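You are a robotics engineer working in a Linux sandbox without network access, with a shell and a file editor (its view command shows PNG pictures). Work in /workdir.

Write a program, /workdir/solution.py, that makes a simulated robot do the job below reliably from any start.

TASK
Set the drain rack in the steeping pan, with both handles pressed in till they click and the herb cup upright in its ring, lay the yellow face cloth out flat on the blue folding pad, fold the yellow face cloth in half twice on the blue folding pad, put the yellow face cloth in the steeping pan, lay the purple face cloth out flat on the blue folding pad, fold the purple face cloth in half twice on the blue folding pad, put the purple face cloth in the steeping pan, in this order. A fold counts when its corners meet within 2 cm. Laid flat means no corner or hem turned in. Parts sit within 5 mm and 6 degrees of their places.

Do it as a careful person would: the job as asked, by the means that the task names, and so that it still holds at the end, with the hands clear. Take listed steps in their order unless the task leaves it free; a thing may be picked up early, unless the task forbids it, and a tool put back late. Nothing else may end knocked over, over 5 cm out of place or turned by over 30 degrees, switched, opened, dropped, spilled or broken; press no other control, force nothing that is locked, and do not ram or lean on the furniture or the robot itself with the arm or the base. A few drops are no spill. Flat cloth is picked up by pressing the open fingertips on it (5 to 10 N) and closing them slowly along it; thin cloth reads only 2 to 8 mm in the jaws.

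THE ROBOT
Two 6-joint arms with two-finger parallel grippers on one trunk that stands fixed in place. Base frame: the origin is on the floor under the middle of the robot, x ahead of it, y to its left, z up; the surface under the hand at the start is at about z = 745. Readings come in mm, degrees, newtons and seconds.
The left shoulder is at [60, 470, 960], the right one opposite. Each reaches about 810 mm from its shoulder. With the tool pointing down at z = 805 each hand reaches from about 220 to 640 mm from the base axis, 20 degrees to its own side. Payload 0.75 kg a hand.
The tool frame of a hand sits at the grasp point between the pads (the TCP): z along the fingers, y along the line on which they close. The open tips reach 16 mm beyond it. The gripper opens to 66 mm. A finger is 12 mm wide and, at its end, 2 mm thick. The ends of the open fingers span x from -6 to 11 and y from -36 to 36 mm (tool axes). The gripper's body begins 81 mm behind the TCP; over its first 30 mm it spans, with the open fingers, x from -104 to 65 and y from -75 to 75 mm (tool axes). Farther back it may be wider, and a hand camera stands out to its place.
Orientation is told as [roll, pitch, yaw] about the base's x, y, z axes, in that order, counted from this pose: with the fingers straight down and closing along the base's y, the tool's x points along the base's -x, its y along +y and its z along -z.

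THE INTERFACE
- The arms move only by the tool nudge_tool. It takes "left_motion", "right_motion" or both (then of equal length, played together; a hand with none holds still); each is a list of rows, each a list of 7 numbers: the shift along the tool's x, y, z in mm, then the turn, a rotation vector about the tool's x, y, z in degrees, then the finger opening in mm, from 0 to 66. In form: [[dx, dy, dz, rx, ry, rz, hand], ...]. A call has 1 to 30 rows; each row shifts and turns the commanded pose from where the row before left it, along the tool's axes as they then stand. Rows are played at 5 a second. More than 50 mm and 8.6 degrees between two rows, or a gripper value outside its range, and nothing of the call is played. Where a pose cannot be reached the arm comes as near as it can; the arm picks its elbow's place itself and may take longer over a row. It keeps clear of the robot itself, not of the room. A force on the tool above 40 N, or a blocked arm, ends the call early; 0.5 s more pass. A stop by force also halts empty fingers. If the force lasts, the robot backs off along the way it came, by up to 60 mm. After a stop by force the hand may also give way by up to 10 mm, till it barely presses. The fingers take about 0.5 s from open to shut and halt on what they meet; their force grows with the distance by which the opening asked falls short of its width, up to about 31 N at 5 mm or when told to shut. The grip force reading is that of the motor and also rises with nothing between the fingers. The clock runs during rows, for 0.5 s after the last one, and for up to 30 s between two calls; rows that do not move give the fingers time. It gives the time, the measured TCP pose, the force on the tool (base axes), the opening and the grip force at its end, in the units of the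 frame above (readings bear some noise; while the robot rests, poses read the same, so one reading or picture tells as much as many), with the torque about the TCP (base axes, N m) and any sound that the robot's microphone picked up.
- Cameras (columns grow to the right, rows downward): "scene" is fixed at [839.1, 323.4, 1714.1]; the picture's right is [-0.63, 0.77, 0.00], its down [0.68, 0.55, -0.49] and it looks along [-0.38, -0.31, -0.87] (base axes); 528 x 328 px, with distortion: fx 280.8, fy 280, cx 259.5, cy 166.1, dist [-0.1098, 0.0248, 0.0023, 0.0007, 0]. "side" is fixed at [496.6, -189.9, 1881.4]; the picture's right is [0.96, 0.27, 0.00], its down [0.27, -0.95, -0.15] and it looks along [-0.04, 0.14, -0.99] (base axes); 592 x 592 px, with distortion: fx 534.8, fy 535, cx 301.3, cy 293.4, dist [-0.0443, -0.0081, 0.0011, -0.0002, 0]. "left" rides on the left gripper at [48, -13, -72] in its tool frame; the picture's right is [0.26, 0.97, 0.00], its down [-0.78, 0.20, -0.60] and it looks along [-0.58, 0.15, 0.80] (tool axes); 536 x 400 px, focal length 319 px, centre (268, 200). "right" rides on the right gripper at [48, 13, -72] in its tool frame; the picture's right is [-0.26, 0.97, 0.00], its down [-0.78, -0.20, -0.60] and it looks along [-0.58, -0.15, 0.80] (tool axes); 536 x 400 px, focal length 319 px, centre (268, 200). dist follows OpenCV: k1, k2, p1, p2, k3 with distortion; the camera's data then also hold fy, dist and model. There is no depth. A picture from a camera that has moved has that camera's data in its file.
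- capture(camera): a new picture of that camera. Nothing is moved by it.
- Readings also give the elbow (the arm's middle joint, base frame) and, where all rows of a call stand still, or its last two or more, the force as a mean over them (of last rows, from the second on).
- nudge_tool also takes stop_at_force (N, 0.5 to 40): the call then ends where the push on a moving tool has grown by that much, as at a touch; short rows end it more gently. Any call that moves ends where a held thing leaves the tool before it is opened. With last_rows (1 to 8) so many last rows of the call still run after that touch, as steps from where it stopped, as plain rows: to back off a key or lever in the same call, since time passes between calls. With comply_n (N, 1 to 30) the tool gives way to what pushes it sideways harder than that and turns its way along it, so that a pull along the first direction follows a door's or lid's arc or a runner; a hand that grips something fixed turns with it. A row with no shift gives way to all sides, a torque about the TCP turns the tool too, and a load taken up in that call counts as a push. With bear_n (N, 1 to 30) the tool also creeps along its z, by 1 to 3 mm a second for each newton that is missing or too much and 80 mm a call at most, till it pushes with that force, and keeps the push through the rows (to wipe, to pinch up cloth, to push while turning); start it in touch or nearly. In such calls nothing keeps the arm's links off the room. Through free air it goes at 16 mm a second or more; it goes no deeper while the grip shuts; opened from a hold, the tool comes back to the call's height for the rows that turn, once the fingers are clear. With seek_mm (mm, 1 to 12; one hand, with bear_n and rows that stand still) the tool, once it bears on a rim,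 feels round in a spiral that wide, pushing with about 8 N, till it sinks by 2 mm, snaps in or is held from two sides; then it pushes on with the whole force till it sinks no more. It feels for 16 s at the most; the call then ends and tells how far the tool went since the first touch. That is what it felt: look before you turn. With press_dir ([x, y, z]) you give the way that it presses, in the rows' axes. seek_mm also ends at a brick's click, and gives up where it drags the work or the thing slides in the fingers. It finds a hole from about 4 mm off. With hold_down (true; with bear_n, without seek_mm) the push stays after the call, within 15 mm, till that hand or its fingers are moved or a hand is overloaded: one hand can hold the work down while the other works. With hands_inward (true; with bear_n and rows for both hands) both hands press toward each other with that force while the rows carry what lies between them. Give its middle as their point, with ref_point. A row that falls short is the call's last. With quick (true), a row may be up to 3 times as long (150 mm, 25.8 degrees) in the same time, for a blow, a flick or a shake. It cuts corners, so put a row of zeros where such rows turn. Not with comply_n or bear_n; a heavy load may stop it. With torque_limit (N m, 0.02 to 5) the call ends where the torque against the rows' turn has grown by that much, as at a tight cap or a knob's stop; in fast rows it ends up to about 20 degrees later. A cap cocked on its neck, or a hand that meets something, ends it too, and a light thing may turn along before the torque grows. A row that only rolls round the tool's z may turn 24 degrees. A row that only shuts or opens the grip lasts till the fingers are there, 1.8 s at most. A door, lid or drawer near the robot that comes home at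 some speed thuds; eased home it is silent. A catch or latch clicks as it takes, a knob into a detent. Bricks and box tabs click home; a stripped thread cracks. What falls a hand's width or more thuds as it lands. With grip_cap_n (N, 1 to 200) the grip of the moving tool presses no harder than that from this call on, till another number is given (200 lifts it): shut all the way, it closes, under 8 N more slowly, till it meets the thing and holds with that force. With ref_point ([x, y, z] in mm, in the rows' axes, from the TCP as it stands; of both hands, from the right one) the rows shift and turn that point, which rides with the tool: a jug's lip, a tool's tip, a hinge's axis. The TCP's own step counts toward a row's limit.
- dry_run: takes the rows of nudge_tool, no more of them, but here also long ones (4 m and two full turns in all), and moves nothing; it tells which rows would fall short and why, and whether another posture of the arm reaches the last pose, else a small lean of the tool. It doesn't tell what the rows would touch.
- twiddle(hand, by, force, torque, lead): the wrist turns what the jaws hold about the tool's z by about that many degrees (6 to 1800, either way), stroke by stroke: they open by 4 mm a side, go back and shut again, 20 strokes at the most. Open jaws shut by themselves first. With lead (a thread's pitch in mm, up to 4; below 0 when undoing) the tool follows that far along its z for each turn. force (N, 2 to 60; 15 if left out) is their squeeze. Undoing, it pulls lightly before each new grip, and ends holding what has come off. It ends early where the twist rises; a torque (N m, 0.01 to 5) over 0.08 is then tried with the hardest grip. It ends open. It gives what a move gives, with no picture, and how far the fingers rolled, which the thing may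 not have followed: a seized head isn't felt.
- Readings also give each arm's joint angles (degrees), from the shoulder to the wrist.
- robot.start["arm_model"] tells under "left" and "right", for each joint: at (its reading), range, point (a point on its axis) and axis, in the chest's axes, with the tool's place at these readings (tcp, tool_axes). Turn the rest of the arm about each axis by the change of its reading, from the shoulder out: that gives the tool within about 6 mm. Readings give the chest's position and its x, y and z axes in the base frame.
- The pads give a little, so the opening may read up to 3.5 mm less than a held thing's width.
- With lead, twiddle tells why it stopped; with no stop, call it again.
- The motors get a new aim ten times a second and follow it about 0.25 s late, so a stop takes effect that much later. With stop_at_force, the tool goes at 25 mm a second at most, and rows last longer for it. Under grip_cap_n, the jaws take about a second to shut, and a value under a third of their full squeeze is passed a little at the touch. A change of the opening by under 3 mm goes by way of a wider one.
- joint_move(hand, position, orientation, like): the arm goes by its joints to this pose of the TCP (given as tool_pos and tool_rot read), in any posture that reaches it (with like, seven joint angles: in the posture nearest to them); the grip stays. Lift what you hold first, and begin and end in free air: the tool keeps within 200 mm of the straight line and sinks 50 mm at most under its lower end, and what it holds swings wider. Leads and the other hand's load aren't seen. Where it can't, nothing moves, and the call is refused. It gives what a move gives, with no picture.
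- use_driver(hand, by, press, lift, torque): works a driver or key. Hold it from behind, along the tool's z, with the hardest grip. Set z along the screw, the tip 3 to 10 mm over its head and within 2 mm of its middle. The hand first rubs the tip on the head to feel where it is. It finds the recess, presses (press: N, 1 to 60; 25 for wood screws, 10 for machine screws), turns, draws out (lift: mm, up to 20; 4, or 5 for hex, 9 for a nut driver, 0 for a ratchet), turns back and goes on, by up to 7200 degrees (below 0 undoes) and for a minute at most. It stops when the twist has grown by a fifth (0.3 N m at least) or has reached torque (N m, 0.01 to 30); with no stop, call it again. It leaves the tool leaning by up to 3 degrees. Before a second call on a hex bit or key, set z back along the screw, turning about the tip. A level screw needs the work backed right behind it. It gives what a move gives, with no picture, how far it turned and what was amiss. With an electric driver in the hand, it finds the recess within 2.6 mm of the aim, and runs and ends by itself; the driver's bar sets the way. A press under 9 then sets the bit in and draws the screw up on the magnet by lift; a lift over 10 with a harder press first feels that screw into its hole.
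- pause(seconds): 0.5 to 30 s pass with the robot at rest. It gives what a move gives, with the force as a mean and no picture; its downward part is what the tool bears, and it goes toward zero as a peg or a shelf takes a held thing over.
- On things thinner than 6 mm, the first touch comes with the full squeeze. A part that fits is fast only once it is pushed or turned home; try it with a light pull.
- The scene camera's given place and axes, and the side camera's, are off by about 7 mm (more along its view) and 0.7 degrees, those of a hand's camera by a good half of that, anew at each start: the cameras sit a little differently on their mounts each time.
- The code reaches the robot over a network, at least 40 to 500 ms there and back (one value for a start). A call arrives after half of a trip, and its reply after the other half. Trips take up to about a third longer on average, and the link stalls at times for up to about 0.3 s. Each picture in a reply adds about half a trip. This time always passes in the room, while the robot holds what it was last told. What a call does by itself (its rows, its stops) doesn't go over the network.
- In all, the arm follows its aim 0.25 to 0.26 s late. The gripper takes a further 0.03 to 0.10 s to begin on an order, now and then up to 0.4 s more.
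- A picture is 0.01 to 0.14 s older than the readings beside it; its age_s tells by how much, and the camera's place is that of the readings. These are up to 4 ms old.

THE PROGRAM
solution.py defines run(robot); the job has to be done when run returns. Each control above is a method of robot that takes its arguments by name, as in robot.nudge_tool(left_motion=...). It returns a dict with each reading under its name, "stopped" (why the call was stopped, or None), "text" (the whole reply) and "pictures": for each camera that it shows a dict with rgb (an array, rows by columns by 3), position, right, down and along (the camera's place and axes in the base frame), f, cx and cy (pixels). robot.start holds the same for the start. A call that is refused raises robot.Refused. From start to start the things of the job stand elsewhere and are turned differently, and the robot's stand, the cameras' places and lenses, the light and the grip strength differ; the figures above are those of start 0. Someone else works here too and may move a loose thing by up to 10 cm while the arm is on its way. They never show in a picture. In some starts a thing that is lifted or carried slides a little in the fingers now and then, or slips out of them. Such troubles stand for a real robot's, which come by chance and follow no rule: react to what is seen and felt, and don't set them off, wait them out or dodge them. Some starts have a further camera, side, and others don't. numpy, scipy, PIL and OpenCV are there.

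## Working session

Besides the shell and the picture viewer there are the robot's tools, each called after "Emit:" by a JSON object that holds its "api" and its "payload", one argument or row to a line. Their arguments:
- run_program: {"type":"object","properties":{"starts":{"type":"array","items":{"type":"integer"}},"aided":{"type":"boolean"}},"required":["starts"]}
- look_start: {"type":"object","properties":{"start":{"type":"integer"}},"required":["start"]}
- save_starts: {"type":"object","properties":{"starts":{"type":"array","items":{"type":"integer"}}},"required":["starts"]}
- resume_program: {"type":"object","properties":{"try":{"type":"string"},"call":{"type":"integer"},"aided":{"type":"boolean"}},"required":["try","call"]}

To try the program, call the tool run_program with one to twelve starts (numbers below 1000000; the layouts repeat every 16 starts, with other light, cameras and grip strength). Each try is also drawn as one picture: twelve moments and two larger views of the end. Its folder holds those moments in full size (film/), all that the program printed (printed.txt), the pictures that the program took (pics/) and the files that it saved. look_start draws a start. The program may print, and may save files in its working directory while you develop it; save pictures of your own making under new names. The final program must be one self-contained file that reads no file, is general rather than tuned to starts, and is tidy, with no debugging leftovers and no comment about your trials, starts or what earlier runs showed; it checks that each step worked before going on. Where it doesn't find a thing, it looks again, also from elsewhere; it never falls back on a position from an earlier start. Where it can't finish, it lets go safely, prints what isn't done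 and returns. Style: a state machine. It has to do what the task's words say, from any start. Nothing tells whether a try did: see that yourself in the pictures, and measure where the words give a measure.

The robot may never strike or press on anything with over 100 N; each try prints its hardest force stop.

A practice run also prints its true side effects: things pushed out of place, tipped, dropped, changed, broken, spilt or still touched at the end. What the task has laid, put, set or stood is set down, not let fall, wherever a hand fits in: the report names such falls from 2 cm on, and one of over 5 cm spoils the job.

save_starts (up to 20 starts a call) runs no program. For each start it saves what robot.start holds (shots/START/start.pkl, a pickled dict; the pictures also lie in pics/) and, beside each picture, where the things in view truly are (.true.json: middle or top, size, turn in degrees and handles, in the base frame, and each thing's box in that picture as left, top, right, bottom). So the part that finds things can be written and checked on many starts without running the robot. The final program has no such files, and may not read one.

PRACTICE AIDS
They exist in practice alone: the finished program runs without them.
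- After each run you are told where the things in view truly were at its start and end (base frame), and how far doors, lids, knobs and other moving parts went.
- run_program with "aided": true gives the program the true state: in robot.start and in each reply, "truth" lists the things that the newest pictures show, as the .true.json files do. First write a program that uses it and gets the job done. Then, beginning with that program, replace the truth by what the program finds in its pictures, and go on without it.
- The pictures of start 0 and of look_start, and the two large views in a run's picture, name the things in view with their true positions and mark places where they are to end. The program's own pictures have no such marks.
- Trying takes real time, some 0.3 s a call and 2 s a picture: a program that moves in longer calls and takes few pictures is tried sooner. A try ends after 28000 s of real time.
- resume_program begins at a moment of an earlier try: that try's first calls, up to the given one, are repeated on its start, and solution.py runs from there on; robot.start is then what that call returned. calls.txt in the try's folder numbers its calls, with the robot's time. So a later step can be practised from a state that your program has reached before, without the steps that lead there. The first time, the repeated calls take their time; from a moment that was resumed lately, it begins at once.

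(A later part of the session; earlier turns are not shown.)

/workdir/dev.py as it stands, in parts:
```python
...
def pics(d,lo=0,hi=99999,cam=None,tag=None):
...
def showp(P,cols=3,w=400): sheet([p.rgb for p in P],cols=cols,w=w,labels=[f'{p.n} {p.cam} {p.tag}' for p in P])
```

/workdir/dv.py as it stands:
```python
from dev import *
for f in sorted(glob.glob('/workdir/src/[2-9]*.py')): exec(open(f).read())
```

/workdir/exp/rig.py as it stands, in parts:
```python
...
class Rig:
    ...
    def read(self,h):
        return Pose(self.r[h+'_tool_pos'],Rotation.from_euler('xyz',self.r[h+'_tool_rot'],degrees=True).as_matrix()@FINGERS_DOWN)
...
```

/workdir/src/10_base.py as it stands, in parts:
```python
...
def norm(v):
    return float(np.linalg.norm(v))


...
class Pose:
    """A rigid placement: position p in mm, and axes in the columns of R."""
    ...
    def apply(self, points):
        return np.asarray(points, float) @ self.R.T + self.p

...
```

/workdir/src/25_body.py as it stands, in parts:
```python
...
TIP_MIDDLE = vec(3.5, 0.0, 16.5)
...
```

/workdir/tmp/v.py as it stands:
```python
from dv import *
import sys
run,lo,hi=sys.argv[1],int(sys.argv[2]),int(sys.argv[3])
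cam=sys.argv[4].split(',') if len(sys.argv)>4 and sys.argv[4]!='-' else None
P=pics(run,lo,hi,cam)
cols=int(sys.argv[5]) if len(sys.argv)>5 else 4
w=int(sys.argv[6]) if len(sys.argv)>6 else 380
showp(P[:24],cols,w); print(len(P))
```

Emit:
{"api": "run_program", "payload": {
  "starts": [0,1,2,3,4,5,6,7,8,9,10,11],
  "aided": true
}}

```text
start 0: the program ran to its end; ended at 536 s after 258 calls; force stops 0; side effects: none; picture: runs/013_start0/film.png
truly, at the start (base frame, mm): drain rack middle [526.0, 46.0, 765.0], turned -60.0 degrees; herb cup middle [312.0, -481.0, 774.0], turned 107.0 degrees; lifting handle middle [356.0, -207.0, 778.0], turned 152.0 degrees; lifting handle middle [312.0, -378.0, 778.0], turned 94.0 degrees; face cloth middle [409.0, 358.0, 769.0], its own corners [[385.0, 430.0, 748.0], [337.0, 342.0, 749.0], [484.0, 290.0, 748.0], [389.0, 449.0, 789.0]], 25% lying open; blue folding pad top [495.0, 5.0, 749.0], turned 90.0 degrees; pan top [545.0, -330.0, 749.0], turned -90.0 degrees; face cloth middle [676.0, 386.0, 767.0], its own corners [[699.0, 387.0, 748.0], [670.0, 303.0, 784.0], [753.0, 466.0, 748.0], [652.0, 498.0, 748.0]], 33% lying open; steeping pan middle [545.0, -330.0, 770.0], turned -90.0 degrees
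truly, at the end (base frame, mm): drain rack middle [548.0, -328.0, 765.0], turned -90.0 degrees; herb cup middle [432.0, -395.0, 787.0], turned 101.0 degrees; lifting handle middle [428.0, -329.0, 797.0], turned 162.0 degrees; lifting handle middle [668.0, -328.0, 797.0], turned 47.0 degrees; face cloth middle [446.0, 211.0, 760.0], its own corners [[445.0, 183.0, 752.0], [447.0, 391.0, 755.0], [470.0, 205.0, 748.0], [393.0, 38.0, 754.0]], 51% lying open; blue folding pad top [495.0, 5.0, 749.0], turned 90.0 degrees; pan top [547.0, -330.0, 749.0], turned -90.0 degrees; face cloth middle [676.0, 386.0, 767.0], its own corners [[699.0, 387.0, 748.0], [670.0, 303.0, 784.0], [753.0, 466.0, 748.0], [652.0, 498.0, 748.0]], 33% lying open; steeping pan middle [547.0, -330.0, 770.0], turned -90.0 degrees

start 1: the program ran to its end; ended at 635 s after 373 calls; force stops 1, the hardest at 43 N; side effects: none; picture: runs/013_start1/film.png
truly, at the start (base frame, mm): drain rack middle [525.0, -59.0, 765.0], turned 135.0 degrees; herb cup middle [299.0, -431.0, 774.0], turned -85.0 degrees; lifting handle middle [352.0, -553.0, 778.0], turned 76.0 degrees; lifting handle middle [313.0, -21.0, 782.0], turned -112.0 degrees; face cloth middle [333.0, 266.0, 768.0], its own corners [[323.0, 336.0, 748.0], [282.0, 244.0, 748.0], [408.0, 188.0, 748.0], [339.0, 369.0, 763.0]], 25% lying open; blue folding pad top [445.0, -45.0, 749.0], turned 90.0 degrees; pan top [495.0, -380.0, 749.0], turned -90.0 degrees; face cloth middle [550.0, 310.0, 767.0], its own corners [[584.0, 310.0, 749.0], [512.0, 231.0, 748.0], [556.0, 407.0, 777.0], [545.0, 449.0, 751.0]], 26% lying open; steeping pan middle [495.0, -380.0, 770.0], turned -90.0 degrees
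truly, at the end (base frame, mm): drain rack middle [496.0, -380.0, 765.0], turned 90.0 degrees; herb cup middle [612.0, -313.0, 787.0], turned -97.0 degrees; lifting handle middle [616.0, -379.0, 797.0], turned 85.0 degrees; lifting handle middle [376.0, -381.0, 797.0], turned -175.0 degrees; face cloth middle [464.0, -365.0, 771.0], its own corners [[474.0, -302.0, 762.0], [520.0, -281.0, 770.0], [540.0, -321.0, 761.0], [512.0, -311.0, 761.0]], 31% lying open; blue folding pad top [445.0, -45.0, 749.0], turned 90.0 degrees; pan top [496.0, -380.0, 749.0], turned 90.0 degrees; face cloth middle [560.0, 343.0, 765.0], its own corners [[585.0, 322.0, 748.0], [513.0, 242.0, 748.0], [622.0, 432.0, 773.0], [587.0, 488.0, 751.0]], 30% lying open; steeping pan middle [496.0, -380.0, 770.0], turned -90.0 degrees

start 2: the program ran to its end; ended at 484 s after 278 calls; force stops 0; side effects: none; picture: runs/013_start2/film.png
truly, at the start (base frame, mm): drain rack middle [459.0, 98.0, 765.0], turned -29.0 degrees; herb cup middle [327.0, -447.0, 774.0], turned -171.0 degrees; lifting handle middle [333.0, -128.0, 782.0], turned 121.0 degrees; lifting handle middle [465.0, -129.0, 782.0], turned 109.0 degrees; face cloth middle [320.0, 406.0, 769.0], its own corners [[282.0, 462.0, 748.0], [261.0, 360.0, 752.0], [402.0, 369.0, 748.0], [250.0, 465.0, 748.0]], 25% lying open; blue folding pad top [445.0, 55.0, 749.0], turned 90.0 degrees; pan top [495.0, -280.0, 749.0], turned -90.0 degrees; face cloth middle [538.0, 433.0, 767.0], its own corners [[571.0, 429.0, 748.0], [490.0, 358.0, 750.0], [550.0, 529.0, 776.0], [559.0, 572.0, 751.0]], 26% lying open; steeping pan middle [495.0, -280.0, 770.0], turned -90.0 degrees
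truly, at the end (base frame, mm): drain rack middle [497.0, -280.0, 765.0], turned -90.0 degrees; herb cup middle [382.0, -345.0, 787.0], turned 176.0 degrees; lifting handle middle [617.0, -280.0, 797.0], turned 58.0 degrees; lifting handle middle [377.0, -280.0, 797.0], turned 22.0 degrees; face cloth middle [434.0, 29.0, 752.0], its own corners [[568.0, -113.0, 756.0], [294.0, -102.0, 755.0], [293.0, 164.0, 757.0], [565.0, 165.0, 760.0]], 99% lying open; blue folding pad top [445.0, 55.0, 749.0], turned 90.0 degrees; pan top [495.0, -280.0, 749.0], turned -90.0 degrees; face cloth middle [538.0, 433.0, 767.0], its own corners [[571.0, 429.0, 748.0], [490.0, 358.0, 750.0], [550.0, 529.0, 776.0], [559.0, 572.0, 751.0]], 26% lying open; steeping pan middle [495.0, -280.0, 770.0], turned -90.0 degrees

start 3: the program ran to its end; ended at 563 s after 269 calls; force stops 0; side effects: none; picture: runs/013_start3/film.png
truly, at the start (base frame, mm): drain rack middle [528.0, -43.0, 765.0], turned 170.0 degrees; herb cup middle [307.0, -530.0, 774.0], turned -162.0 degrees; lifting handle middle [338.0, -245.0, 782.0], turned 118.0 degrees; lifting handle middle [365.0, -59.0, 782.0], turned 112.0 degrees; face cloth middle [376.0, 252.0, 770.0], its own corners [[358.0, 321.0, 748.0], [312.0, 230.0, 750.0], [461.0, 172.0, 748.0], [334.0, 346.0, 763.0]], 23% lying open; blue folding pad top [445.0, -95.0, 749.0], turned 90.0 degrees; pan top [495.0, -430.0, 749.0], turned -90.0 degrees; face cloth middle [582.0, 292.0, 768.0], its own corners [[616.0, 292.0, 748.0], [555.0, 207.0, 751.0], [561.0, 385.0, 776.0], [568.0, 432.0, 752.0]], 25% lying open; steeping pan middle [495.0, -430.0, 770.0], turned -90.0 degrees
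truly, at the end (base frame, mm): drain rack middle [505.0, -444.0, 765.0], turned 93.0 degrees; herb cup middle [617.0, -371.0, 787.0], turned 156.0 degrees; lifting handle middle [625.0, -438.0, 797.0], turned 87.0 degrees; lifting handle middle [385.0, -450.0, 797.0], turned 15.0 degrees; face cloth middle [444.0, -203.0, 766.0], its own corners [[429.0, -118.0, 760.0], [403.0, -215.0, 798.0], [420.0, -250.0, 752.0], [415.0, -62.0, 760.0]], 34% lying open; blue folding pad top [445.0, -95.0, 749.0], turned 90.0 degrees; pan top [505.0, -446.0, 749.0], turned 93.0 degrees; face cloth middle [582.0, 292.0, 768.0], its own corners [[616.0, 292.0, 748.0], [555.0, 207.0, 751.0], [561.0, 385.0, 776.0], [568.0, 432.0, 752.0]], 25% lying open; steeping pan middle [505.0, -446.0, 770.0], turned -87.0 degrees

start 4: the program ran to its end; ended at 471 s after 269 calls; force stops 2, the hardest at 40 N; side effects: none; picture: runs/013_start4/film.png
truly, at the start (base frame, mm): drain rack middle [541.0, 38.0, 763.0], turned 91.0 degrees; herb cup middle [281.0, -345.0, 774.0], turned 6.0 degrees; lifting handle middle [325.0, -45.0, 782.0], turned 17.0 degrees; lifting handle middle [394.0, -106.0, 782.0], turned 43.0 degrees; face cloth middle [352.0, 362.0, 770.0], its own corners [[312.0, 420.0, 748.0], [305.0, 315.0, 748.0], [450.0, 307.0, 748.0], [314.0, 449.0, 779.0]], 27% lying open; blue folding pad top [445.0, 55.0, 749.0], turned 90.0 degrees; pan top [495.0, -280.0, 749.0], turned -90.0 degrees; face cloth middle [589.0, 467.0, 766.0], its own corners [[614.0, 469.0, 748.0], [577.0, 385.0, 783.0], [679.0, 531.0, 748.0], [572.0, 582.0, 748.0]], 33% lying open; steeping pan middle [495.0, -280.0, 770.0], turned -90.0 degrees
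truly, at the end (base frame, mm): drain rack middle [499.0, -281.0, 765.0], turned 90.0 degrees; herb cup middle [615.0, -215.0, 787.0], turned -17.0 degrees; lifting handle middle [619.0, -281.0, 797.0], turned -23.0 degrees; lifting handle middle [379.0, -281.0, 797.0], turned 48.0 degrees; face cloth middle [441.0, 32.0, 752.0], its own corners [[307.0, -99.0, 766.0], [571.0, -108.0, 752.0], [576.0, 171.0, 752.0], [305.0, 165.0, 767.0]], 98% lying open; blue folding pad top [445.0, 55.0, 749.0], turned 90.0 degrees; pan top [499.0, -280.0, 749.0], turned 90.0 degrees; face cloth middle [589.0, 467.0, 766.0], its own corners [[614.0, 469.0, 748.0], [577.0, 385.0, 783.0], [679.0, 531.0, 748.0], [572.0, 582.0, 748.0]], 33% lying open; steeping pan middle [499.0, -280.0, 770.0], turned -90.0 degrees

start 5: the program ran to its end; ended at 515 s after 288 calls; force stops 0; side effects: none; picture: runs/013_start5/film.png
truly, at the start (base frame, mm): drain rack middle [495.0, -19.0, 765.0], turned -170.0 degrees; herb cup middle [335.0, -359.0, 774.0], turned 25.0 degrees; lifting handle middle [438.0, -505.0, 778.0], turned -41.0 degrees; lifting handle middle [319.0, -211.0, 778.0], turned 40.0 degrees; face cloth middle [377.0, 390.0, 770.0], its own corners [[334.0, 445.0, 748.0], [365.0, 339.0, 748.0], [476.0, 351.0, 751.0], [317.0, 459.0, 752.0]], 26% lying open; blue folding pad top [495.0, 5.0, 749.0], turned 90.0 degrees; pan top [545.0, -330.0, 749.0], turned -90.0 degrees; face cloth middle [692.0, 393.0, 765.0], its own corners [[720.0, 381.0, 748.0], [682.0, 299.0, 784.0], [776.0, 481.0, 748.0], [682.0, 503.0, 748.0]], 34% lying open
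truly, at the end (base frame, mm): drain rack middle [572.0, -377.0, 765.0], turned 95.0 degrees; herb cup middle [682.0, -301.0, 787.0], turned 27.0 degrees; lifting handle middle [692.0, -367.0, 797.0], turned -47.0 degrees; lifting handle middle [453.0, -387.0, 797.0], turned -63.0 degrees; face cloth middle [437.0, -82.0, 757.0], its own corners [[422.0, 105.0, 752.0], [566.0, -36.0, 752.0], [462.0, -275.0, 748.0], [445.0, -79.0, 751.0]], 66% lying open; blue folding pad top [495.0, 5.0, 749.0], turned 90.0 degrees; pan top [574.0, -379.0, 749.0], turned 95.0 degrees; face cloth middle [692.0, 393.0, 765.0], its own corners [[720.0, 381.0, 748.0], [682.0, 299.0, 784.0], [776.0, 481.0, 748.0], [682.0, 503.0, 748.0]], 34% lying open; steeping pan middle [574.0, -379.0, 770.0], turned -85.0 degrees

start 6: the program ran to its end; ended at 850 s after 414 calls; force stops 0; side effects: none; picture: runs/013_start6/film.png
truly, at the start (base frame, mm): drain rack middle [514.0, 58.0, 765.0], turned 53.0 degrees; herb cup middle [340.0, -361.0, 774.0], turned -153.0 degrees; lifting handle middle [316.0, -169.0, 782.0], turned 50.0 degrees; lifting handle middle [431.0, -162.0, 782.0], turned 131.0 degrees; face cloth middle [421.0, 380.0, 768.0], its own corners [[400.0, 448.0, 748.0], [368.0, 348.0, 748.0], [508.0, 316.0, 748.0], [401.0, 476.0, 766.0]], 26% lying open; blue folding pad top [495.0, 5.0, 749.0], turned 90.0 degrees; pan top [545.0, -330.0, 749.0], turned -90.0 degrees; face cloth middle [614.0, 414.0, 764.0], its own corners [[645.0, 408.0, 748.0], [569.0, 334.0, 748.0], [660.0, 512.0, 771.0], [641.0, 532.0, 748.0]], 27% lying open; steeping pan middle [545.0, -330.0, 770.0], turned -90.0 degrees
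truly, at the end (base frame, mm): drain rack middle [554.0, -365.0, 765.0], turned 97.0 degrees; herb cup middle [662.0, -285.0, 787.0], turned -89.0 degrees; lifting handle middle [673.0, -351.0, 797.0], turned -10.0 degrees; lifting handle middle [435.0, -379.0, 797.0], turned 163.0 degrees; face cloth middle [531.0, -368.0, 772.0], its own corners [[456.0, -401.0, 775.0], [446.0, -402.0, 769.0], [466.0, -417.0, 769.0], [475.0, -455.0, 761.0]], 29% lying open; blue folding pad top [495.0, 5.0, 749.0], turned 90.0 degrees; pan top [554.0, -365.0, 749.0], turned 97.0 degrees; face cloth middle [460.0, -126.0, 767.0], its own corners [[392.0, -126.0, 761.0], [407.0, -25.0, 752.0], [513.0, -69.0, 760.0], [488.0, -139.0, 792.0]], 24% lying open; steeping pan middle [554.0, -365.0, 770.0], turned -83.0 degrees

start 7: the program ran to its end; ended at 453 s after 284 calls; force stops 0; side effects: none; picture: runs/013_start7/film.png
truly, at the start (base frame, mm): drain rack middle [542.0, 1.0, 765.0], turned -56.0 degrees; herb cup middle [356.0, -447.0, 774.0], turned 145.0 degrees; lifting handle middle [340.0, -242.0, 781.0], turned -90.0 degrees; lifting handle middle [300.0, -358.0, 778.0], turned -45.0 degrees; face cloth middle [395.0, 323.0, 771.0], its own corners [[347.0, 375.0, 748.0], [371.0, 263.0, 748.0], [494.0, 292.0, 750.0], [338.0, 397.0, 757.0]], 25% lying open; blue folding pad top [495.0, 5.0, 749.0], turned 90.0 degrees; pan top [545.0, -330.0, 749.0], turned -90.0 degrees; face cloth middle [654.0, 362.0, 767.0], its own corners [[685.0, 355.0, 748.0], [606.0, 286.0, 748.0], [660.0, 458.0, 774.0], [672.0, 504.0, 748.0]], 26% lying open; steeping pan middle [545.0, -330.0, 770.0], turned -90.0 degrees
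truly, at the end (base frame, mm): drain rack middle [558.0, -399.0, 765.0], turned -78.0 degrees; herb cup middle [459.0, -487.0, 787.0], turned -157.0 degrees; lifting handle middle [441.0, -424.0, 797.0], turned -105.0 degrees; lifting handle middle [676.0, -374.0, 797.0], turned -86.0 degrees; face cloth middle [463.0, 53.0, 754.0], its own corners [[594.0, -77.0, 755.0], [389.0, -81.0, 763.0], [429.0, 176.0, 758.0], [573.0, 197.0, 752.0]], 80% lying open; blue folding pad top [495.0, 5.0, 749.0], turned 90.0 degrees; pan top [557.0, -399.0, 749.0], turned -77.0 degrees; face cloth middle [654.0, 362.0, 767.0], its own corners [[685.0, 355.0, 748.0], [606.0, 286.0, 748.0], [660.0, 458.0, 774.0], [672.0, 504.0, 748.0]], 26% lying open; steeping pan middle [557.0, -399.0, 770.0], turned -77.0 degrees

start 8: the program ran to its end; ended at 505 s after 313 calls; force stops 0; side effects: none; picture: runs/013_start8/film.png
truly, at the start (base frame, mm): drain rack middle [463.0, 12.0, 765.0], turned 60.0 degrees; herb cup middle [293.0, -409.0, 774.0], turned 89.0 degrees; lifting handle middle [401.0, -191.0, 782.0], turned -95.0 degrees; lifting handle middle [306.0, -200.0, 782.0], turned -43.0 degrees; face cloth middle [339.0, 313.0, 770.0], its own corners [[289.0, 364.0, 748.0], [301.0, 255.0, 748.0], [436.0, 289.0, 748.0], [285.0, 394.0, 771.0]], 26% lying open; blue folding pad top [445.0, -45.0, 749.0], turned 90.0 degrees; pan top [495.0, -380.0, 749.0], turned -90.0 degrees; face cloth middle [634.0, 342.0, 767.0], its own corners [[657.0, 325.0, 748.0], [570.0, 283.0, 753.0], [753.0, 373.0, 748.0], [680.0, 447.0, 748.0]], 32% lying open; steeping pan middle [495.0, -380.0, 770.0], turned -90.0 degrees
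truly, at the end (base frame, mm): drain rack middle [524.0, -419.0, 765.0], turned 99.0 degrees; herb cup middle [627.0, -335.0, 787.0], turned 105.0 degrees; lifting handle middle [405.0, -439.0, 797.0], turned -54.0 degrees; lifting handle middle [642.0, -400.0, 797.0], turned -72.0 degrees; face cloth middle [455.0, -26.0, 754.0], its own corners [[573.0, 118.0, 752.0], [584.0, -158.0, 752.0], [317.0, -161.0, 755.0], [307.0, 98.0, 752.0]], 91% lying open; blue folding pad top [445.0, -45.0, 749.0], turned 90.0 degrees; pan top [523.0, -422.0, 749.0], turned 99.0 degrees; face cloth middle [634.0, 342.0, 767.0], its own corners [[657.0, 325.0, 748.0], [570.0, 283.0, 753.0], [753.0, 373.0, 748.0], [680.0, 447.0, 748.0]], 32% lying open; steeping pan middle [523.0, -422.0, 770.0], turned -81.0 degrees

start 9: the program ran to its end; ended at 600 s after 358 calls; force stops 0; side effects: none; picture: runs/013_start9/film.png
truly, at the start (base frame, mm): drain rack middle [571.0, 18.0, 765.0], turned 62.0 degrees; herb cup middle [338.0, -388.0, 774.0], turned 169.0 degrees; lifting handle middle [314.0, -289.0, 778.0], turned 95.0 degrees; lifting handle middle [348.0, -80.0, 782.0], turned -83.0 degrees; face cloth middle [391.0, 384.0, 770.0], its own corners [[364.0, 448.0, 748.0], [351.0, 344.0, 748.0], [475.0, 318.0, 749.0], [362.0, 477.0, 775.0]], 25% lying open; blue folding pad top [495.0, 5.0, 749.0], turned 90.0 degrees; pan top [545.0, -330.0, 749.0], turned -90.0 degrees; face cloth middle [653.0, 368.0, 765.0], its own corners [[678.0, 359.0, 748.0], [592.0, 303.0, 763.0], [766.0, 412.0, 748.0], [663.0, 517.0, 748.0]], 37% lying open; steeping pan middle [545.0, -330.0, 770.0], turned -90.0 degrees
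truly, at the end (base frame, mm): drain rack middle [552.0, -328.0, 765.0], turned 89.0 degrees; herb cup middle [668.0, -264.0, 787.0], turned 170.0 degrees; lifting handle middle [672.0, -330.0, 797.0], turned 32.0 degrees; lifting handle middle [432.0, -327.0, 797.0], turned -88.0 degrees; face cloth middle [371.0, 105.0, 764.0], its own corners [[273.0, 129.0, 748.0], [269.0, 172.0, 740.0], [336.0, 191.0, 752.0], [476.0, -8.0, 795.0]], 34% lying open; blue folding pad top [495.0, 5.0, 749.0], turned 90.0 degrees; pan top [550.0, -328.0, 749.0], turned 90.0 degrees; face cloth middle [653.0, 368.0, 765.0], its own corners [[678.0, 359.0, 748.0], [592.0, 303.0, 763.0], [766.0, 412.0, 748.0], [663.0, 517.0, 748.0]], 37% lying open

start 10: the program ran to its end; ended at 424 s after 257 calls; force stops 1, the hardest at 40 N; side effects: none; picture: runs/013_start10/film.png
truly, at the start (base frame, mm): drain rack middle [490.0, 86.0, 765.0], turned -64.0 degrees; herb cup middle [290.0, -399.0, 774.0], turned -92.0 degrees; lifting handle middle [418.0, -122.0, 782.0], turned 97.0 degrees; lifting handle middle [276.0, -317.0, 778.0], turned 0.0 degrees; face cloth middle [334.0, 428.0, 767.0], its own corners [[317.0, 503.0, 748.0], [275.0, 410.0, 748.0], [410.0, 365.0, 748.0], [375.0, 509.0, 774.0]], 27% lying open; blue folding pad top [445.0, 55.0, 749.0], turned 90.0 degrees; pan top [495.0, -280.0, 749.0], turned -90.0 degrees; face cloth middle [527.0, 419.0, 765.0], its own corners [[560.0, 419.0, 750.0], [487.0, 339.0, 748.0], [606.0, 483.0, 791.0], [517.0, 561.0, 752.0]], 30% lying open; steeping pan middle [495.0, -280.0, 770.0], turned -90.0 degrees
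truly, at the end (base frame, mm): drain rack middle [506.0, -297.0, 765.0], turned -87.0 degrees; herb cup middle [394.0, -369.0, 787.0], turned -115.0 degrees; lifting handle middle [387.0, -304.0, 797.0], turned 66.0 degrees; lifting handle middle [626.0, -290.0, 797.0], turned -43.0 degrees; face cloth middle [341.0, 110.0, 761.0], its own corners [[320.0, 281.0, 748.0], [239.0, 138.0, 748.0], [313.0, -73.0, 757.0], [295.0, 160.0, 758.0]], 42% lying open; blue folding pad top [445.0, 55.0, 749.0], turned 90.0 degrees; pan top [506.0, -299.0, 749.0], turned -87.0 degrees; face cloth middle [527.0, 419.0, 765.0], its own corners [[560.0, 419.0, 750.0], [487.0, 339.0, 748.0], [606.0, 483.0, 791.0], [517.0, 561.0, 752.0]], 30% lying open; steeping pan middle [506.0, -299.0, 770.0], turned -87.0 degrees

start 11: the program ran to its end; ended at 639 s after 300 calls; force stops 0; side effects: none; picture: runs/013_start11/film.png
truly, at the start (base frame, mm): drain rack middle [531.0, 6.0, 765.0], turned -77.0 degrees; herb cup middle [291.0, -415.0, 774.0], turned -80.0 degrees; lifting handle middle [300.0, -499.0, 778.0], turned -178.0 degrees; lifting handle middle [310.0, -92.0, 782.0], turned 87.0 degrees; face cloth middle [366.0, 316.0, 768.0], its own corners [[355.0, 387.0, 748.0], [311.0, 295.0, 748.0], [446.0, 229.0, 748.0], [363.0, 413.0, 760.0]], 26% lying open; blue folding pad top [445.0, 5.0, 749.0], turned 90.0 degrees; pan top [495.0, -330.0, 749.0], turned -90.0 degrees; face cloth middle [570.0, 427.0, 762.0], its own corners [[590.0, 400.0, 748.0], [517.0, 340.0, 769.0], [690.0, 421.0, 748.0], [605.0, 543.0, 748.0]], 41% lying open; steeping pan middle [495.0, -330.0, 770.0], turned -90.0 degrees
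truly, at the end (base frame, mm): drain rack middle [497.0, -329.0, 765.0], turned -90.0 degrees; herb cup middle [380.0, -395.0, 787.0], turned -50.0 degrees; lifting handle middle [617.0, -328.0, 797.0], turned 172.0 degrees; lifting handle middle [377.0, -329.0, 797.0], turned 70.0 degrees; face cloth middle [433.0, -5.0, 753.0], its own corners [[289.0, 122.0, 752.0], [287.0, -130.0, 755.0], [564.0, -145.0, 752.0], [566.0, 134.0, 752.0]], 96% lying open; blue folding pad top [445.0, 5.0, 749.0], turned 90.0 degrees; pan top [496.0, -330.0, 749.0], turned -90.0 degrees; face cloth middle [570.0, 427.0, 762.0], its own corners [[590.0, 400.0, 748.0], [517.0, 340.0, 769.0], [690.0, 421.0, 748.0], [605.0, 543.0, 748.0]], 41% lying open; steeping pan middle [496.0, -330.0, 770.0], turned -90.0 degrees
```

```bash
cd /workdir; cat > cl <<'E'
#!/bin/bash
# cl RUN START [pattern] [width]: cloth part of the log
sed -n '/ASSEMBLED/,$p' runs/$1_start$2/dev.log | grep -v "stops so far: [0-9]*, the hardest at [0-9]* N'\]$" | grep -E "${3:-.}" | sed -E 's/([0-9])\.[0-9]+/\1/g; s/real=[0-9]+//; s/, /,/g; s/\],\[/ /g; s/\[\[/[/g; s/\]\]/]/g; s/  +/ /g' | cut -c1-${4:-150}
E
chmod +x cl; ./cl 013 2 | head -90
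```

```text
ASSEMBLED 129
pad [449,52,749]
== cloth yellow span 42 end_rim 5
I [136] open area 25 flat False unseen 0 [311,325 410,402 330,503 244,427] [3,0,8,4]
 C [282,462,748 261,360,752 402,369,748 250,465,748] sides [104,141,179,32] open 0 top 803
> hang [136] t=202 
 P l corner [330,503] 85 spot [338,476] az 57 rel 55 lean 12 off [1,1,-1] F [-9,4,23] jaw 6
 C pinched [292,480,767 257,364,752 403,371,748 282,478,760] sides [122,146,161,12] open 0 top 811
 hung 230 4
I [151] open area 25 flat False unseen 0 [334,137 441,90 454,266 338,274] [1,4,6,2]
 C [451,271,748 391,171,752 397,105,752 341,283,748] sides [116,66,186,110] open 0 top 796
> hang [151] t=242 
 P l corner [441,90] 84 spot [430,114] az 25 rel -5 lean 12 off [4,-7,5] F [12,-18,4] jaw 0
 C pinched [452,271,748 391,171,752 394,108,752 342,283,748] sides [117,63,182,110] open 0 top 794
SETBACK hang the pinch caught no cloth
> recover [156] t=252 
I [161] open area 25 flat False unseen 0 [334,138 445,92 432,317 340,275] [1,3,5,2]
 C [452,271,749 391,171,752 394,108,752 342,283,748] sides [117,63,182,110] open 0 top 794
> hang [161] t=259 
 P l corner [456,267] 83 spot [426,278] az -107 rel 6 lean 12 off [6,-2,1] F [18,-4,7] jaw 3
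 C pinched [449,279,787 391,171,752 394,108,752 342,283,748] sides [127,63,182,113] open 0 top 794
 hung 243 3
I [176] open area 33 flat False unseen 0 [347,76 489,33 433,321 343,195] [9,2,0,5]
 C [433,330,749 380,62,752 419,55,752 335,199,752] sides [273,39,166,163] open 0 top 800
> hang [176] t=287 
 P l corner [347,76] 90 spot [374,88] az -63 rel 5 lean 12 off [-9,-4,3] F [-22,14,21] jaw 4
 C pinched [434,330,749 400,69,752 419,55,752 335,199,752] sides [263,23,166,164] open 0 top 801
 hung 275 4
I [191] open area 49 flat False unseen 0 [355,15 503,145 453,318 322,233] [9,5,6,0]
 C [345,86,752 420,249,756 425,143,757 349,16,752] sides [179,106,148,70] open 0 top 778
> hang [191] t=321 
 P l corner [355,15] 89 spot [360,46] az -6 rel 2 lean 12 off [-1,-5,2] F [7,-19,3] jaw 4
 C pinched [345,86,753 419,247,757 425,143,757 353,54,752] sides [177,104,114,33] open 0 top 781
 hung 318 4
I [206] open area 52 flat False unseen 0 [425,16 518,106 405,381 329,144] [7,1,4,0]
 C [415,183,752 419,18,761 374,126,758 373,355,757] sides [165,117,229,177] open 0 top 782
> spread [206] t=350 
 P l corner [405,381] 73 spot [406,348] az -104 rel 77 lean 12 off [0,0,-2] F [-11,4,23] jaw 5
 P r corner [329,144] 136 spot [354,142] az 66 rel -27 lean 36 off [-8,4,2] F [-12,-15,9] jaw 6
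 C pinched [412,181,752 415,22,760 375,128,757 404,351,767] sides [159,113,225,170] open 0 top 790
 E l [322,199,764] err [2,-1,5] 4
 E r [321,-15,763] err [0,0,4] 4
 C held [407,14,752 433,-47,752 535,141,753 318,198,760] sides [66,213,224,204] open 0 top 787
I [221] open area 58 flat False unseen 0 [306,-28 448,-79 540,135 315,225] [2,4,9,1]
 C [407,14,752 433,-47,752 536,141,753 289,200,763] sides [66,214,254,220] open 0 top 788
> spread [221] t=381 
 P l corner [540,135] 92 spot [516,132] az -104 rel -46 lean 24 off [5,-1,3] F [20,-8,3] jaw 3
 P r corner [448,-79] 99 spot [432,-56] az 65 rel 46 lean 12 off [9,-3,2] F [18,15,4] jaw 7
 C pinched [407,14,752 417,-46,771 504,150,752 290,198,765] sides [63,215,219,218] open 0 top 788
 E l [335,133,764] err [2,-0,5] 3
 E r [337,-66,764] err [3,1,5] 6
 C held [557,-124,755 332,-61,769 344,145,757 564,151,755] sides [234,206,220,275] open 0 top 774
I [236] open area 88 flat False unseen 0 [291,-108 563,-126 569,146 345,139] [8,8,8,8]
 C [557,-125,755 284,-108,762 352,143,762 564,151,754] sides [273,260,212,276] open 0 top 778
> spread [236] t=405 
 P l corner [569,146] 96 spot [548,132] az -92 rel -55 lean 32 off [5,-1,4] F [25,-10,0] jaw 4
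 P r corner [563,-126] 91 spot [540,-114] az 84 rel 44 lean 28 off [6,-1,2] F [23,12,3] jaw 4
 C pinched [527,-126,752 287,-110,761 295,144,752 536,149,753] sides [240,254,241,275] open 0 top 778
 E l [332,155,763] err [0,0,4] 3
 E r [334,-90,761] err [3,-0,2] 4
 C held [346,-104,760 567,-107,752 562,172,752 342,168,757] sides [221,279,220,272] open 0 top 774
I [251] open area 96 flat False unseen 0 [297,-101 572,-109 567,167 297,158] [9,8,8,9]
 C [290,-102,752 567,-107,752 562,172,752 288,161,758] sides [277,279,274,263] open 0 top 763
> spread [251] t=433 
 P l corner [297,158] 87 spot [324,148] az -92 rel 38 lean 12 off [-8,-2,1] F [-24,14,25] jaw 5
 P r corner [297,-101] 89 spot [322,-94] az 87 rel -42 lean 12 off [-9,3,-0] F [-19,-15,23] jaw 4
 C pinched [323,-100,760 563,-107,752 562,171,752 323,158,762] sides [240,278,239,258] open 0 top 787
 E l [334,155,760] err [-2,1,1] 5
 E r [336,-87,757] err [-0,1,-1] 3
 C held [342,-100,750 571,-98,752 568,180,752 340,164,751] sides [229,278,228,264] open 0 top 772
I [266] open area 90 flat False unseen 0 [339,-96 576,-99 573,175 338,168] [9,9,8,5]
 C [342,-100,752 571,-98,752 568,180,752 340,164,752] sides [229,278,228,264] open 0 top 775
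> spread [266] t=461 
 P l corner [573,175] 92 spot [550,164] az -89 rel -49 lean 20 off [5,-0,2] F [24,-10,-1] jaw 4
 P r corner [576,-99] 91 spot [552,-90] az 85 rel 46 lean 36 off [4,-3,3] F [23,12,0] jaw 4
 C pinched [342,-100,752 536,-98,752 529,179,767 341,164,752] sides [194,277,189,264] open 0 top 781
 E l [336,158,761] err [1,0,2] 4
 E r [337,-95,760] err [3,-1,1] 3
 C held [567,-113,757 348,-103,759 332,169,759 565,166,761] sides [219,272,233,279] open 0 top 772
NOT FLAT
```

```bash
cd /workdir; ./py tmp/v.py 013_start2 236 278 - 6 310
```

```text
17
```

View /workdir/tmp/a.png

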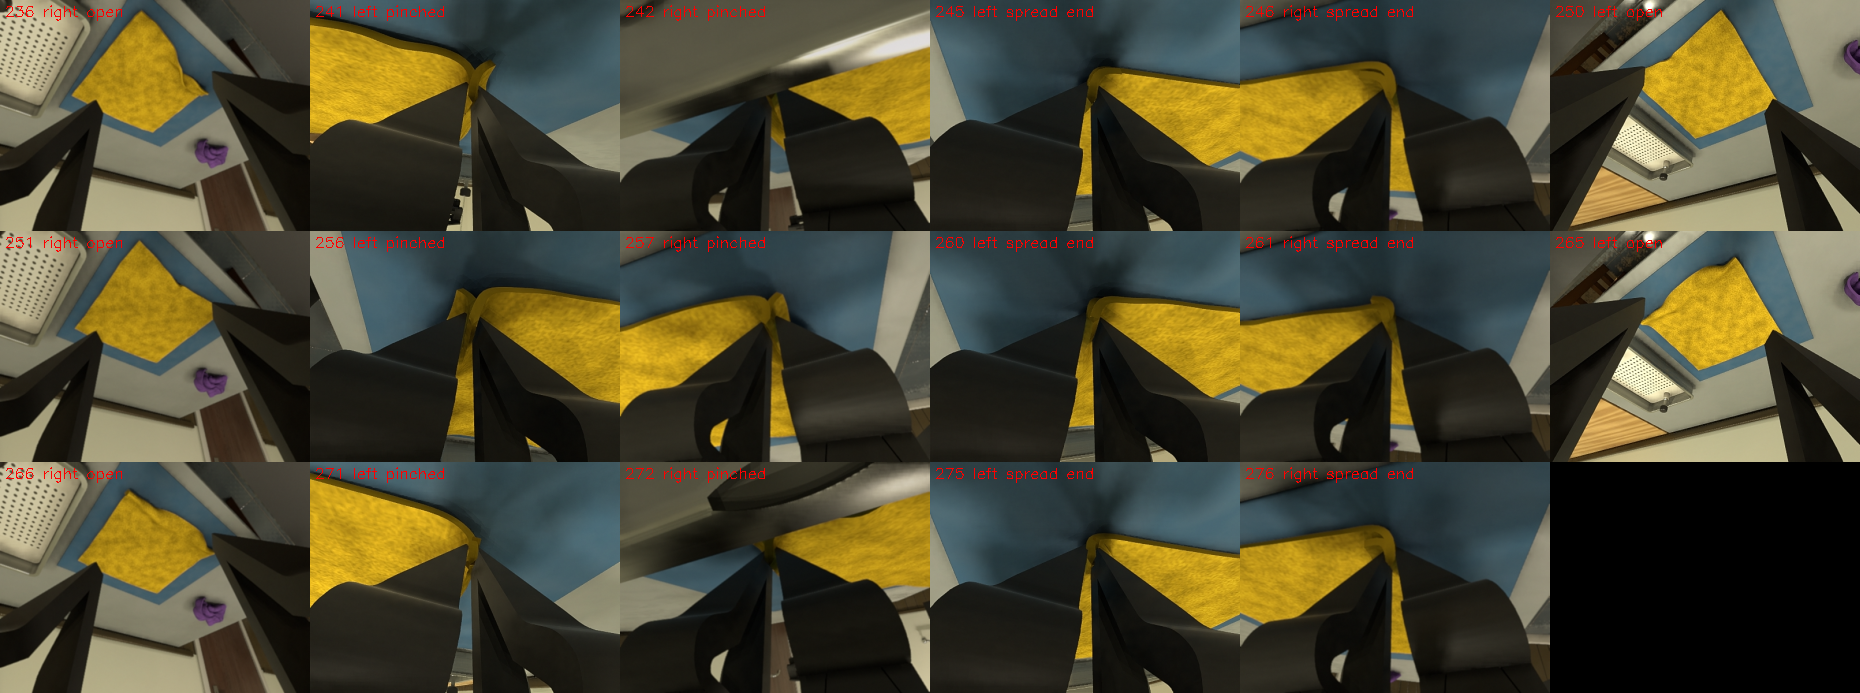

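```bash
cd /workdir; cat > tmp/s1.py <<'E'
from dv import *
import re,sys
run=sys.argv[1]
for d in sorted(glob.glob(f'runs/{run}_start*'),key=lambda d:int(d.split('start')[-1])):
    L=open(d+'/dev.log').read().split('ASSEMBLED')[-1].split('\n'); o=[]
    for l in L:
        if l.startswith('I ['): o.append(re.search(r'area (\d+)',l)[1]+('F' if 'flat True' in l else ''))
        elif l.startswith('> ') and 'recover' not in l: o.append({'hang':'h','spread':'S','fold_once':'F1','fold_twice':'F2','stow':'ST'}.get(l.split()[1],l.split()[1]))
        elif 'hung' in l: o[-1]+='('+'>'.join(str(int(float(x))) for x in re.findall(r'(?:hung|shaken) ([\d.]+)',l))+')'
        elif 'SETBACK' in l: o[-1]+='!'+l.split()[-1][:4]
        elif l.startswith('=='): o.append('\n   '+l[9:])
        elif 'Error' in l or 'Setback:' in l: o.append(l[-80:])
    print(d.split('_')[-1],' '.join(o))
    last=None
    for p in pics(d.split('/')[-1],int(L[0])):
        r=[t for t in p.e['truth'] or [] if t['name']=='drain rack']
        if r:
            c=np.array(r[0]['centre'])
            if last is not None and norm(c-last)>3:
                h=p.e['hands']['right']; T=Pose(h['p'],h['R']); print('     pan moved',(c-last)[:2],'seen at',p.n,p.tag,'tips-pan',(T.apply(TIP_MIDDLE)-last).round(),'z',T.R[:,2])
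            last=c
E
timeout 300 ./py tmp/s1.py 013
```

```text
start0 
   yellow span 36 end_rim -6 25 h(343) 38 S 33 h(348) 41 S!fing 26 h!clot 25 h(225) 32 h!clot 31 h!clot 32 h!clot 32 h(344)
start1 
   yellow span 30 end_rim -6 23 h!fing 28 h!clot 29 h(313>323) 48 S 63 S 96F F1 48 F2 29 ST 
   purple span 30 end_rim 5 29 h!clot 31 h!clot 31 h!clot 31 h!clot 31 h!clot 31 h!clot 31 h!clot 31 h!clot 31 h!clot 31 h!clot
start2 
   yellow span 42 end_rim 5 25 h(230) 25 h!clot 25 h(243) 33 h(275) 49 h(318) 52 S 58 S 88 S 96 S 90 S
start3 
   yellow span 36 end_rim 5 20 h!clot 22 h(266>275) 49 h!clot 48 h(329>319) 39 S 51 h!clot 51 h(340>312) 40 S!clot 39 h(341>331) 48 S!fing
     pan moved [  8. -14.] seen at 228 open tips-pan [-220.  237.  327.] z [-0.07 -0.06 -1.  ]
start4 
   yellow span 30 end_rim -6 28 h!clot 27 h(336) 46 S!clot 45 h(300) 51 h(314) 37 S 66 S 77 S 71 S!clot 71 S
start5 
   yellow span 42 end_rim -6 26 h(271>277) 34 h(280>308) 45 S 50 h(277>298) 50 h(390>390) 51 S 96 S 95 S 95 S 96 h(390>390)
start6 
   yellow span 36 end_rim 5 25 h(359) 38 S 67 S 94 S 95 S 94 S!clot 92F F1 48 F2 26 ST 
   purple span 36 end_rim -6 28 h(331) 49 S 45 h(359) 41 S 44 h(344) 61 S!clot 62 S 82 S 99 S 91 S!fing
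     pan moved [  6. -25.] seen at 314 open tips-pan [-272.  158.  298.] z [ 0.08  0.09 -0.99]
     pan moved [ 1. -8.] seen at 320 pinched tips-pan [-98. 122.   2.] z [-0.01  0.21 -0.98]
start7 
   yellow span 30 end_rim 5 25 h(276>297) 43 h(373>390) 48 S!clot 48 h(374>390) 65 S!clot 65 S!clot 64 S!clot 64 h(372>385) 50 S 78 S!clot
     pan moved [ 11. -53.] seen at 180 open tips-pan [-267.  152.  305.] z [ 0.06  0.07 -1.  ]
     pan moved [  0. -14.] seen at 186 pinched tips-pan [-115.  106.    9.] z [ 0.04  0.19 -0.98]
start8 
   yellow span 42 end_rim -6 25 h(286) 40 h!clot 40 h(319) 39 S 50 h(351) 50 S 51 h(377) 43 S 59 S 84 S
     pan moved [ 22. -38.] seen at 237 open tips-pan [-234.  197.  325.] z [-0.04 -0.03 -1.  ]
start9 
   yellow span 36 end_rim -6 26 h(338>333) 47 S 39 h(351>364) 34 S 56 S 87 S 97 S 88 S 80 S 89 h!fing
start10 
   yellow span 30 end_rim 5 26 h(298) 43 h!clot 43 h!clot 43 h(390) 40 S!clot 38 h!clot 39 h!clot 39 h!clot 39 h(314) 31 S
     pan moved [  6. -16.] seen at 244 open tips-pan [-269.  142.  283.] z [ 0.12  0.15 -0.98]
start11 
   yellow span 42 end_rim 5 25 h(356>346) 45 S 64 S 87 S 95 S 93 S 95 S 94 h!clot 94 S 96 S
```

```bash
cd /workdir; cat > tmp/s2.py <<'E'
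import re,glob,sys,numpy as np
rows=[]
for d in sorted(glob.glob(f'runs/{sys.argv[1]}_start*'),key=lambda d:int(d.split('start')[-1])):
    span=0
    for l in open(d+'/dev.log'):
        if l.startswith('=='): span=int(l.split()[4])
        m=re.match(r'  P (\w) corner \[(.*?)\] (\d+) spot \[(.*?)\] az (\S+) rel (\S+) lean (\S+) off \[(.*?)\] F \[(.*?)\] jaw (\S+)',l)
        if m: rows.append((int(d.split('start')[-1]),span,m[1],int(m[3]),eval(m[4]),int(m[5]),int(m[6]),int(m[7]),eval(m[8]),eval(m[9]),float(m[10])))
for span in (30,36,42):
    R=[r for r in rows if r[1]==span]; print(span,len(R),'fail',sum(r[-1]<0.7 for r in R))
for r in rows:
    if r[-1]<0.7: print(*r[:8],np.round(r[8]).astype(int),np.array(r[9]).astype(int))
ok=[r for r in rows if r[-1]>=0.7]
print('ok Fz',np.percentile([r[9][2] for r in ok],[5,25,50,75,95]),'offz',np.percentile([r[8][2] for r in ok],[5,25,50,75,95]))
for lo,hi in((0,20),(20,65),(65,91)):
    R=[r for r in rows if lo<=abs(r[6])<hi and r[0]!=1]; print(lo,hi,len(R),sum(r[-1]<0.7 for r in R))
E
./py tmp/s2.py 013
```

```text
30 65 fail 27
36 74 fail 9
42 63 fail 3
0 36 r 138 (598, -86) 34 63 36 [ 1 -1 27] [ 2  2 -1]
0 36 l 41 (568, 82) -34 5 28 [6 8 4] [-3  6  7]
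0 36 l 80 (396, -80) -70 27 32 [ 1 -3  8] [-14  16  13]
0 36 r 83 (410, -18) 74 -2 12 [-4  4  4] [-17 -16  13]
1 30 l 91 (328, 384) 35 13 12 [4 0 0] [-8  7 28]
1 30 l 98 (558, 420) 16 -1 12 [8 3 2] [-8  3 16]
1 30 l 94 (566, 426) 7 -4 12 [7 2 2] [-12   4  14]
1 30 l 92 (572, 432) 8 -2 12 [6 3 2] [-15   5  16]
1 30 l 93 (574, 438) 9 0 12 [7 4 3] [-12   3  11]
1 30 l 94 (580, 446) 9 0 12 [7 2 2] [-15   4  14]
1 30 l 94 (584, 448) 0 -5 12 [3 3 2] [-8  3 10]
1 30 l 93 (584, 450) 0 -6 12 [5 3 2] [-12   3  10]
1 30 l 96 (586, 454) 0 -4 12 [4 2 2] [-12   3   7]
1 30 l 97 (588, 454) 0 -4 12 [6 2 2] [-15   3  10]
1 30 l 96 (592, 456) 0 -2 12 [5 2 2] [-14   2  10]
2 42 l 84 (430, 114) 25 -5 12 [ 4 -8  5] [ 12 -18   4]
3 36 l 88 (410, 320) -18 1 12 [9 2 6] [-9 11 22]
3 36 r 87 (336, -120) -19 6 12 [-2 -4  1] [-12 -23  21]
3 36 l 91 (464, 28) -54 2 16 [8 6 2] [ 16 -10   6]
3 36 l 84 (334, -84) -65 56 24 [ 1 -4  9] [-5  6  9]
4 30 l 79 (428, 294) 53 -4 12 [ 5 -4  1] [10 -7 10]
4 30 r 119 (334, 118) 75 -64 32 [-4  2  3] [-10 -12  10]
4 30 r 90 (534, -58) 79 26 36 [ 6 -3  5] [18 10  1]
6 36 r 89 (584, -134) 70 33 32 [ 6 -3  3] [23  8  1]
7 30 r 85 (458, -278) 73 60 12 [-7 -4  3] [14  5  0]
7 30 l 94 (456, 366) -111 71 12 [ 2  0 -2] [-13   2  12]
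7 30 r 124 (368, 122) 64 -21 36 [-6  5  3] [-7 -3  8]
7 30 l 81 (460, 370) -111 68 12 [ 3  0 -2] [-15   2  16]
7 30 r 114 (362, 120) 64 -23 36 [-2  1  4] [-12 -18   6]
7 30 r 121 (364, 122) 64 -19 36 [1 2 9] [-10 -14   4]
7 30 r 92 (578, -60) 56 8 36 [ 5 -3  3] [18  8  2]
8 42 r 92 (412, -66) -12 0 12 [ 1 -4  1] [ -7 -12  14]
10 30 l 89 (388, 60) -2 -2 12 [-1 -6  1] [ 10 -21   3]
10 30 l 99 (388, 64) -2 -3 12 [-1 -8  1] [ 10 -19   3]
10 30 l 61 (474, 96) -90 -59 12 [ 4 -1  2] [ 20 -15   1]
10 30 l 83 (462, 94) -10 -1 12 [1 1 6] [-12  14   3]
10 30 l 85 (464, 94) -10 0 12 [6 5 1] [-15  18   9]
10 30 l 91 (466, 90) -10 3 12 [5 5 1] [-16  22   9]
11 42 l 91 (318, 108) -125 0 12 [-6  4  1] [-20  20  21]
ok Fz [ 0.   1.   6.  13.  21.9] offz [-2.69  0.4   2.3   3.4   6.23]
0 20 61 16
20 65 101 10
65 91 19 2
```

```bash
cd /workdir; ./cl 013 1 | sed -n '/FLAT after/,/== cloth purple/p' | grep -v '^>' ; ./cl 013 6 | sed -n '/FLAT after/,/== cloth purple/p' | grep -v '^>'
```

```text
FLAT after 5
 P l corner [571,111] 88 spot [552,102] az -85 rel -41 lean 36 off [3,0,4] F [14,-6,0] jaw 6
 P r corner [570,-163] 90 spot [552,-152] az 91 rel 51 lean 28 off [7,-0,2] F [27,9,6] jaw 3
 C pinched [297,108,765 296,-163,761 534,-162,755 536,112,752] sides [271,238,274,239] open 0 top 773
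 E l [344,89,765] err [1,-1,4] 4
 E r [333,-147,763] err [1,4,2] 3
 C held [297,109,760 297,-163,762 330,-156,763 351,99,758] sides [272,33,255,54] open 0 top 769
I [217] fold1 area 48 flat False unseen 0 [300,-163 436,-161 436,105 301,103] [8,9,9,7]
 C [296,108,760 295,-163,758 293,-157,768 304,112,763] sides [271,11,269,9] open 0 top 768
 # 220 nudge_tool 376 stopped in row 5 (right hand): the force on the tool passed its limit at 43 N (the readings are from after the stop); the comman
 P r corner [368,-162] 88 spot [368,-148] az 4 rel 4 lean 12 off [2,-22,1] F [-2,-2,1] jaw 10
 C pinched [295,108,759 312,-166,774 313,-174,786 298,99,764] sides [274,14,274,10] open 0 top 805
 E r [379,69,797] err [12,-1,27] 10
 C held [291,101,757 308,79,797 303,75,808 295,91,761] sides [48,12,50,11] open 0 top 816
I [231] fold2 area 29 flat False unseen 0 [311,-23 448,-12 460,114 326,140] [8,6,3,7]
 C [291,101,757 310,115,763 318,145,752 295,91,760] sides [24,32,59,11] open 0 top 798
side 1
 P r corner [454,50] 101 spot [438,52] az 82 rel -1 lean 36 off [5,-5,9] F [10,6,-4] jaw 4
 C pinched [291,101,757 310,115,762 319,145,752 295,91,760] sides [24,32,59,11] open 0 top 801
 E r [502,-408,782] err [3,2,4] 4
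 C held [474,-303,762 520,-281,771 540,-321,761 512,-311,761] sides [51,45,29,38] open 0 top 809
 C stowed [474,-302,762 520,-281,770 540,-321,761 512,-311,761] sides [51,45,29,39] open 0 top 797
== cloth purple span 30 end_rim 5
FLAT after 6
 P l corner [609,124] 107 spot [590,112] az -72 rel -25 lean 36 off [6,3,5] F [23,-8,1] jaw 4
 P r corner [602,-140] 98 spot [582,-128] az 71 rel 31 lean 32 off [6,-2,3] F [22,8,-0] jaw 2
 C pinched [358,130,763 344,-127,763 567,-140,761 586,117,752] sides [257,223,257,228] open 0 top 775
 E l [391,114,765] err [-0,1,3] 4
 E r [383,-104,765] err [0,4,4] 2
 C held [358,130,762 344,-127,764 391,-119,765 410,116,760] sides [257,47,235,53] open 0 top 779
I [238] fold1 area 48 flat False unseen 0 [342,-124 471,-138 485,130 354,136] [6,9,9,6]
 C [356,130,760 343,-128,761 342,-132,772 355,137,766] sides [258,11,269,9] open 0 top 772
 P l corner [420,133] 95 spot [416,114] az -3 rel 0 lean 12 off [3,7,0] F [-14,21,15] jaw 7
 C pinched [363,131,765 343,-127,762 343,-129,773 372,136,765] sides [258,11,266,10] open 0 top 787
 E l [405,-92,770] err [-0,-0,0] 7
 C held [353,-70,779 343,-128,761 342,-128,771 360,-60,779] sides [61,10,70,12] open 0 top 791
I [251] fold2 area 26 flat False unseen 0 [347,-149 487,-140 487,-23 360,0] [5,7,8,4]
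 C [345,-121,770 341,-129,752 342,-130,759 346,-155,756] sides [20,7,25,36] open 0 top 785
side 2
 P r corner [423,-12] 98 spot [424,-26] az -8 rel 1 lean 36 off [3,7,6] F [11,24,4] jaw 8
 C pinched [342,-121,769 340,-129,752 340,-129,759 347,-155,754] sides [18,7,27,37] open 0 top 798
 E r [546,-296,778] err [1,1,0] 8
 C held [451,-348,778 440,-351,770 458,-367,769 464,-406,761] sides [13,24,40,61] open 0 top 836
 C stowed [446,-356,775 435,-356,769 454,-373,768 458,-412,761] sides [12,25,39,58] open 0 top 792
== cloth purple span 36 end_rim -6
```

```bash
cd /workdir; cat > tmp/v3.py <<'E'
from dv import *
P=pics('013_start1',205,252)+pics('013_start6',226,275)
P=[p for p in P if not(p.tag in('open',) )]
showp(P[:30],6,320); print(len(P))
E
./py tmp/v3.py
```

```text
27
```

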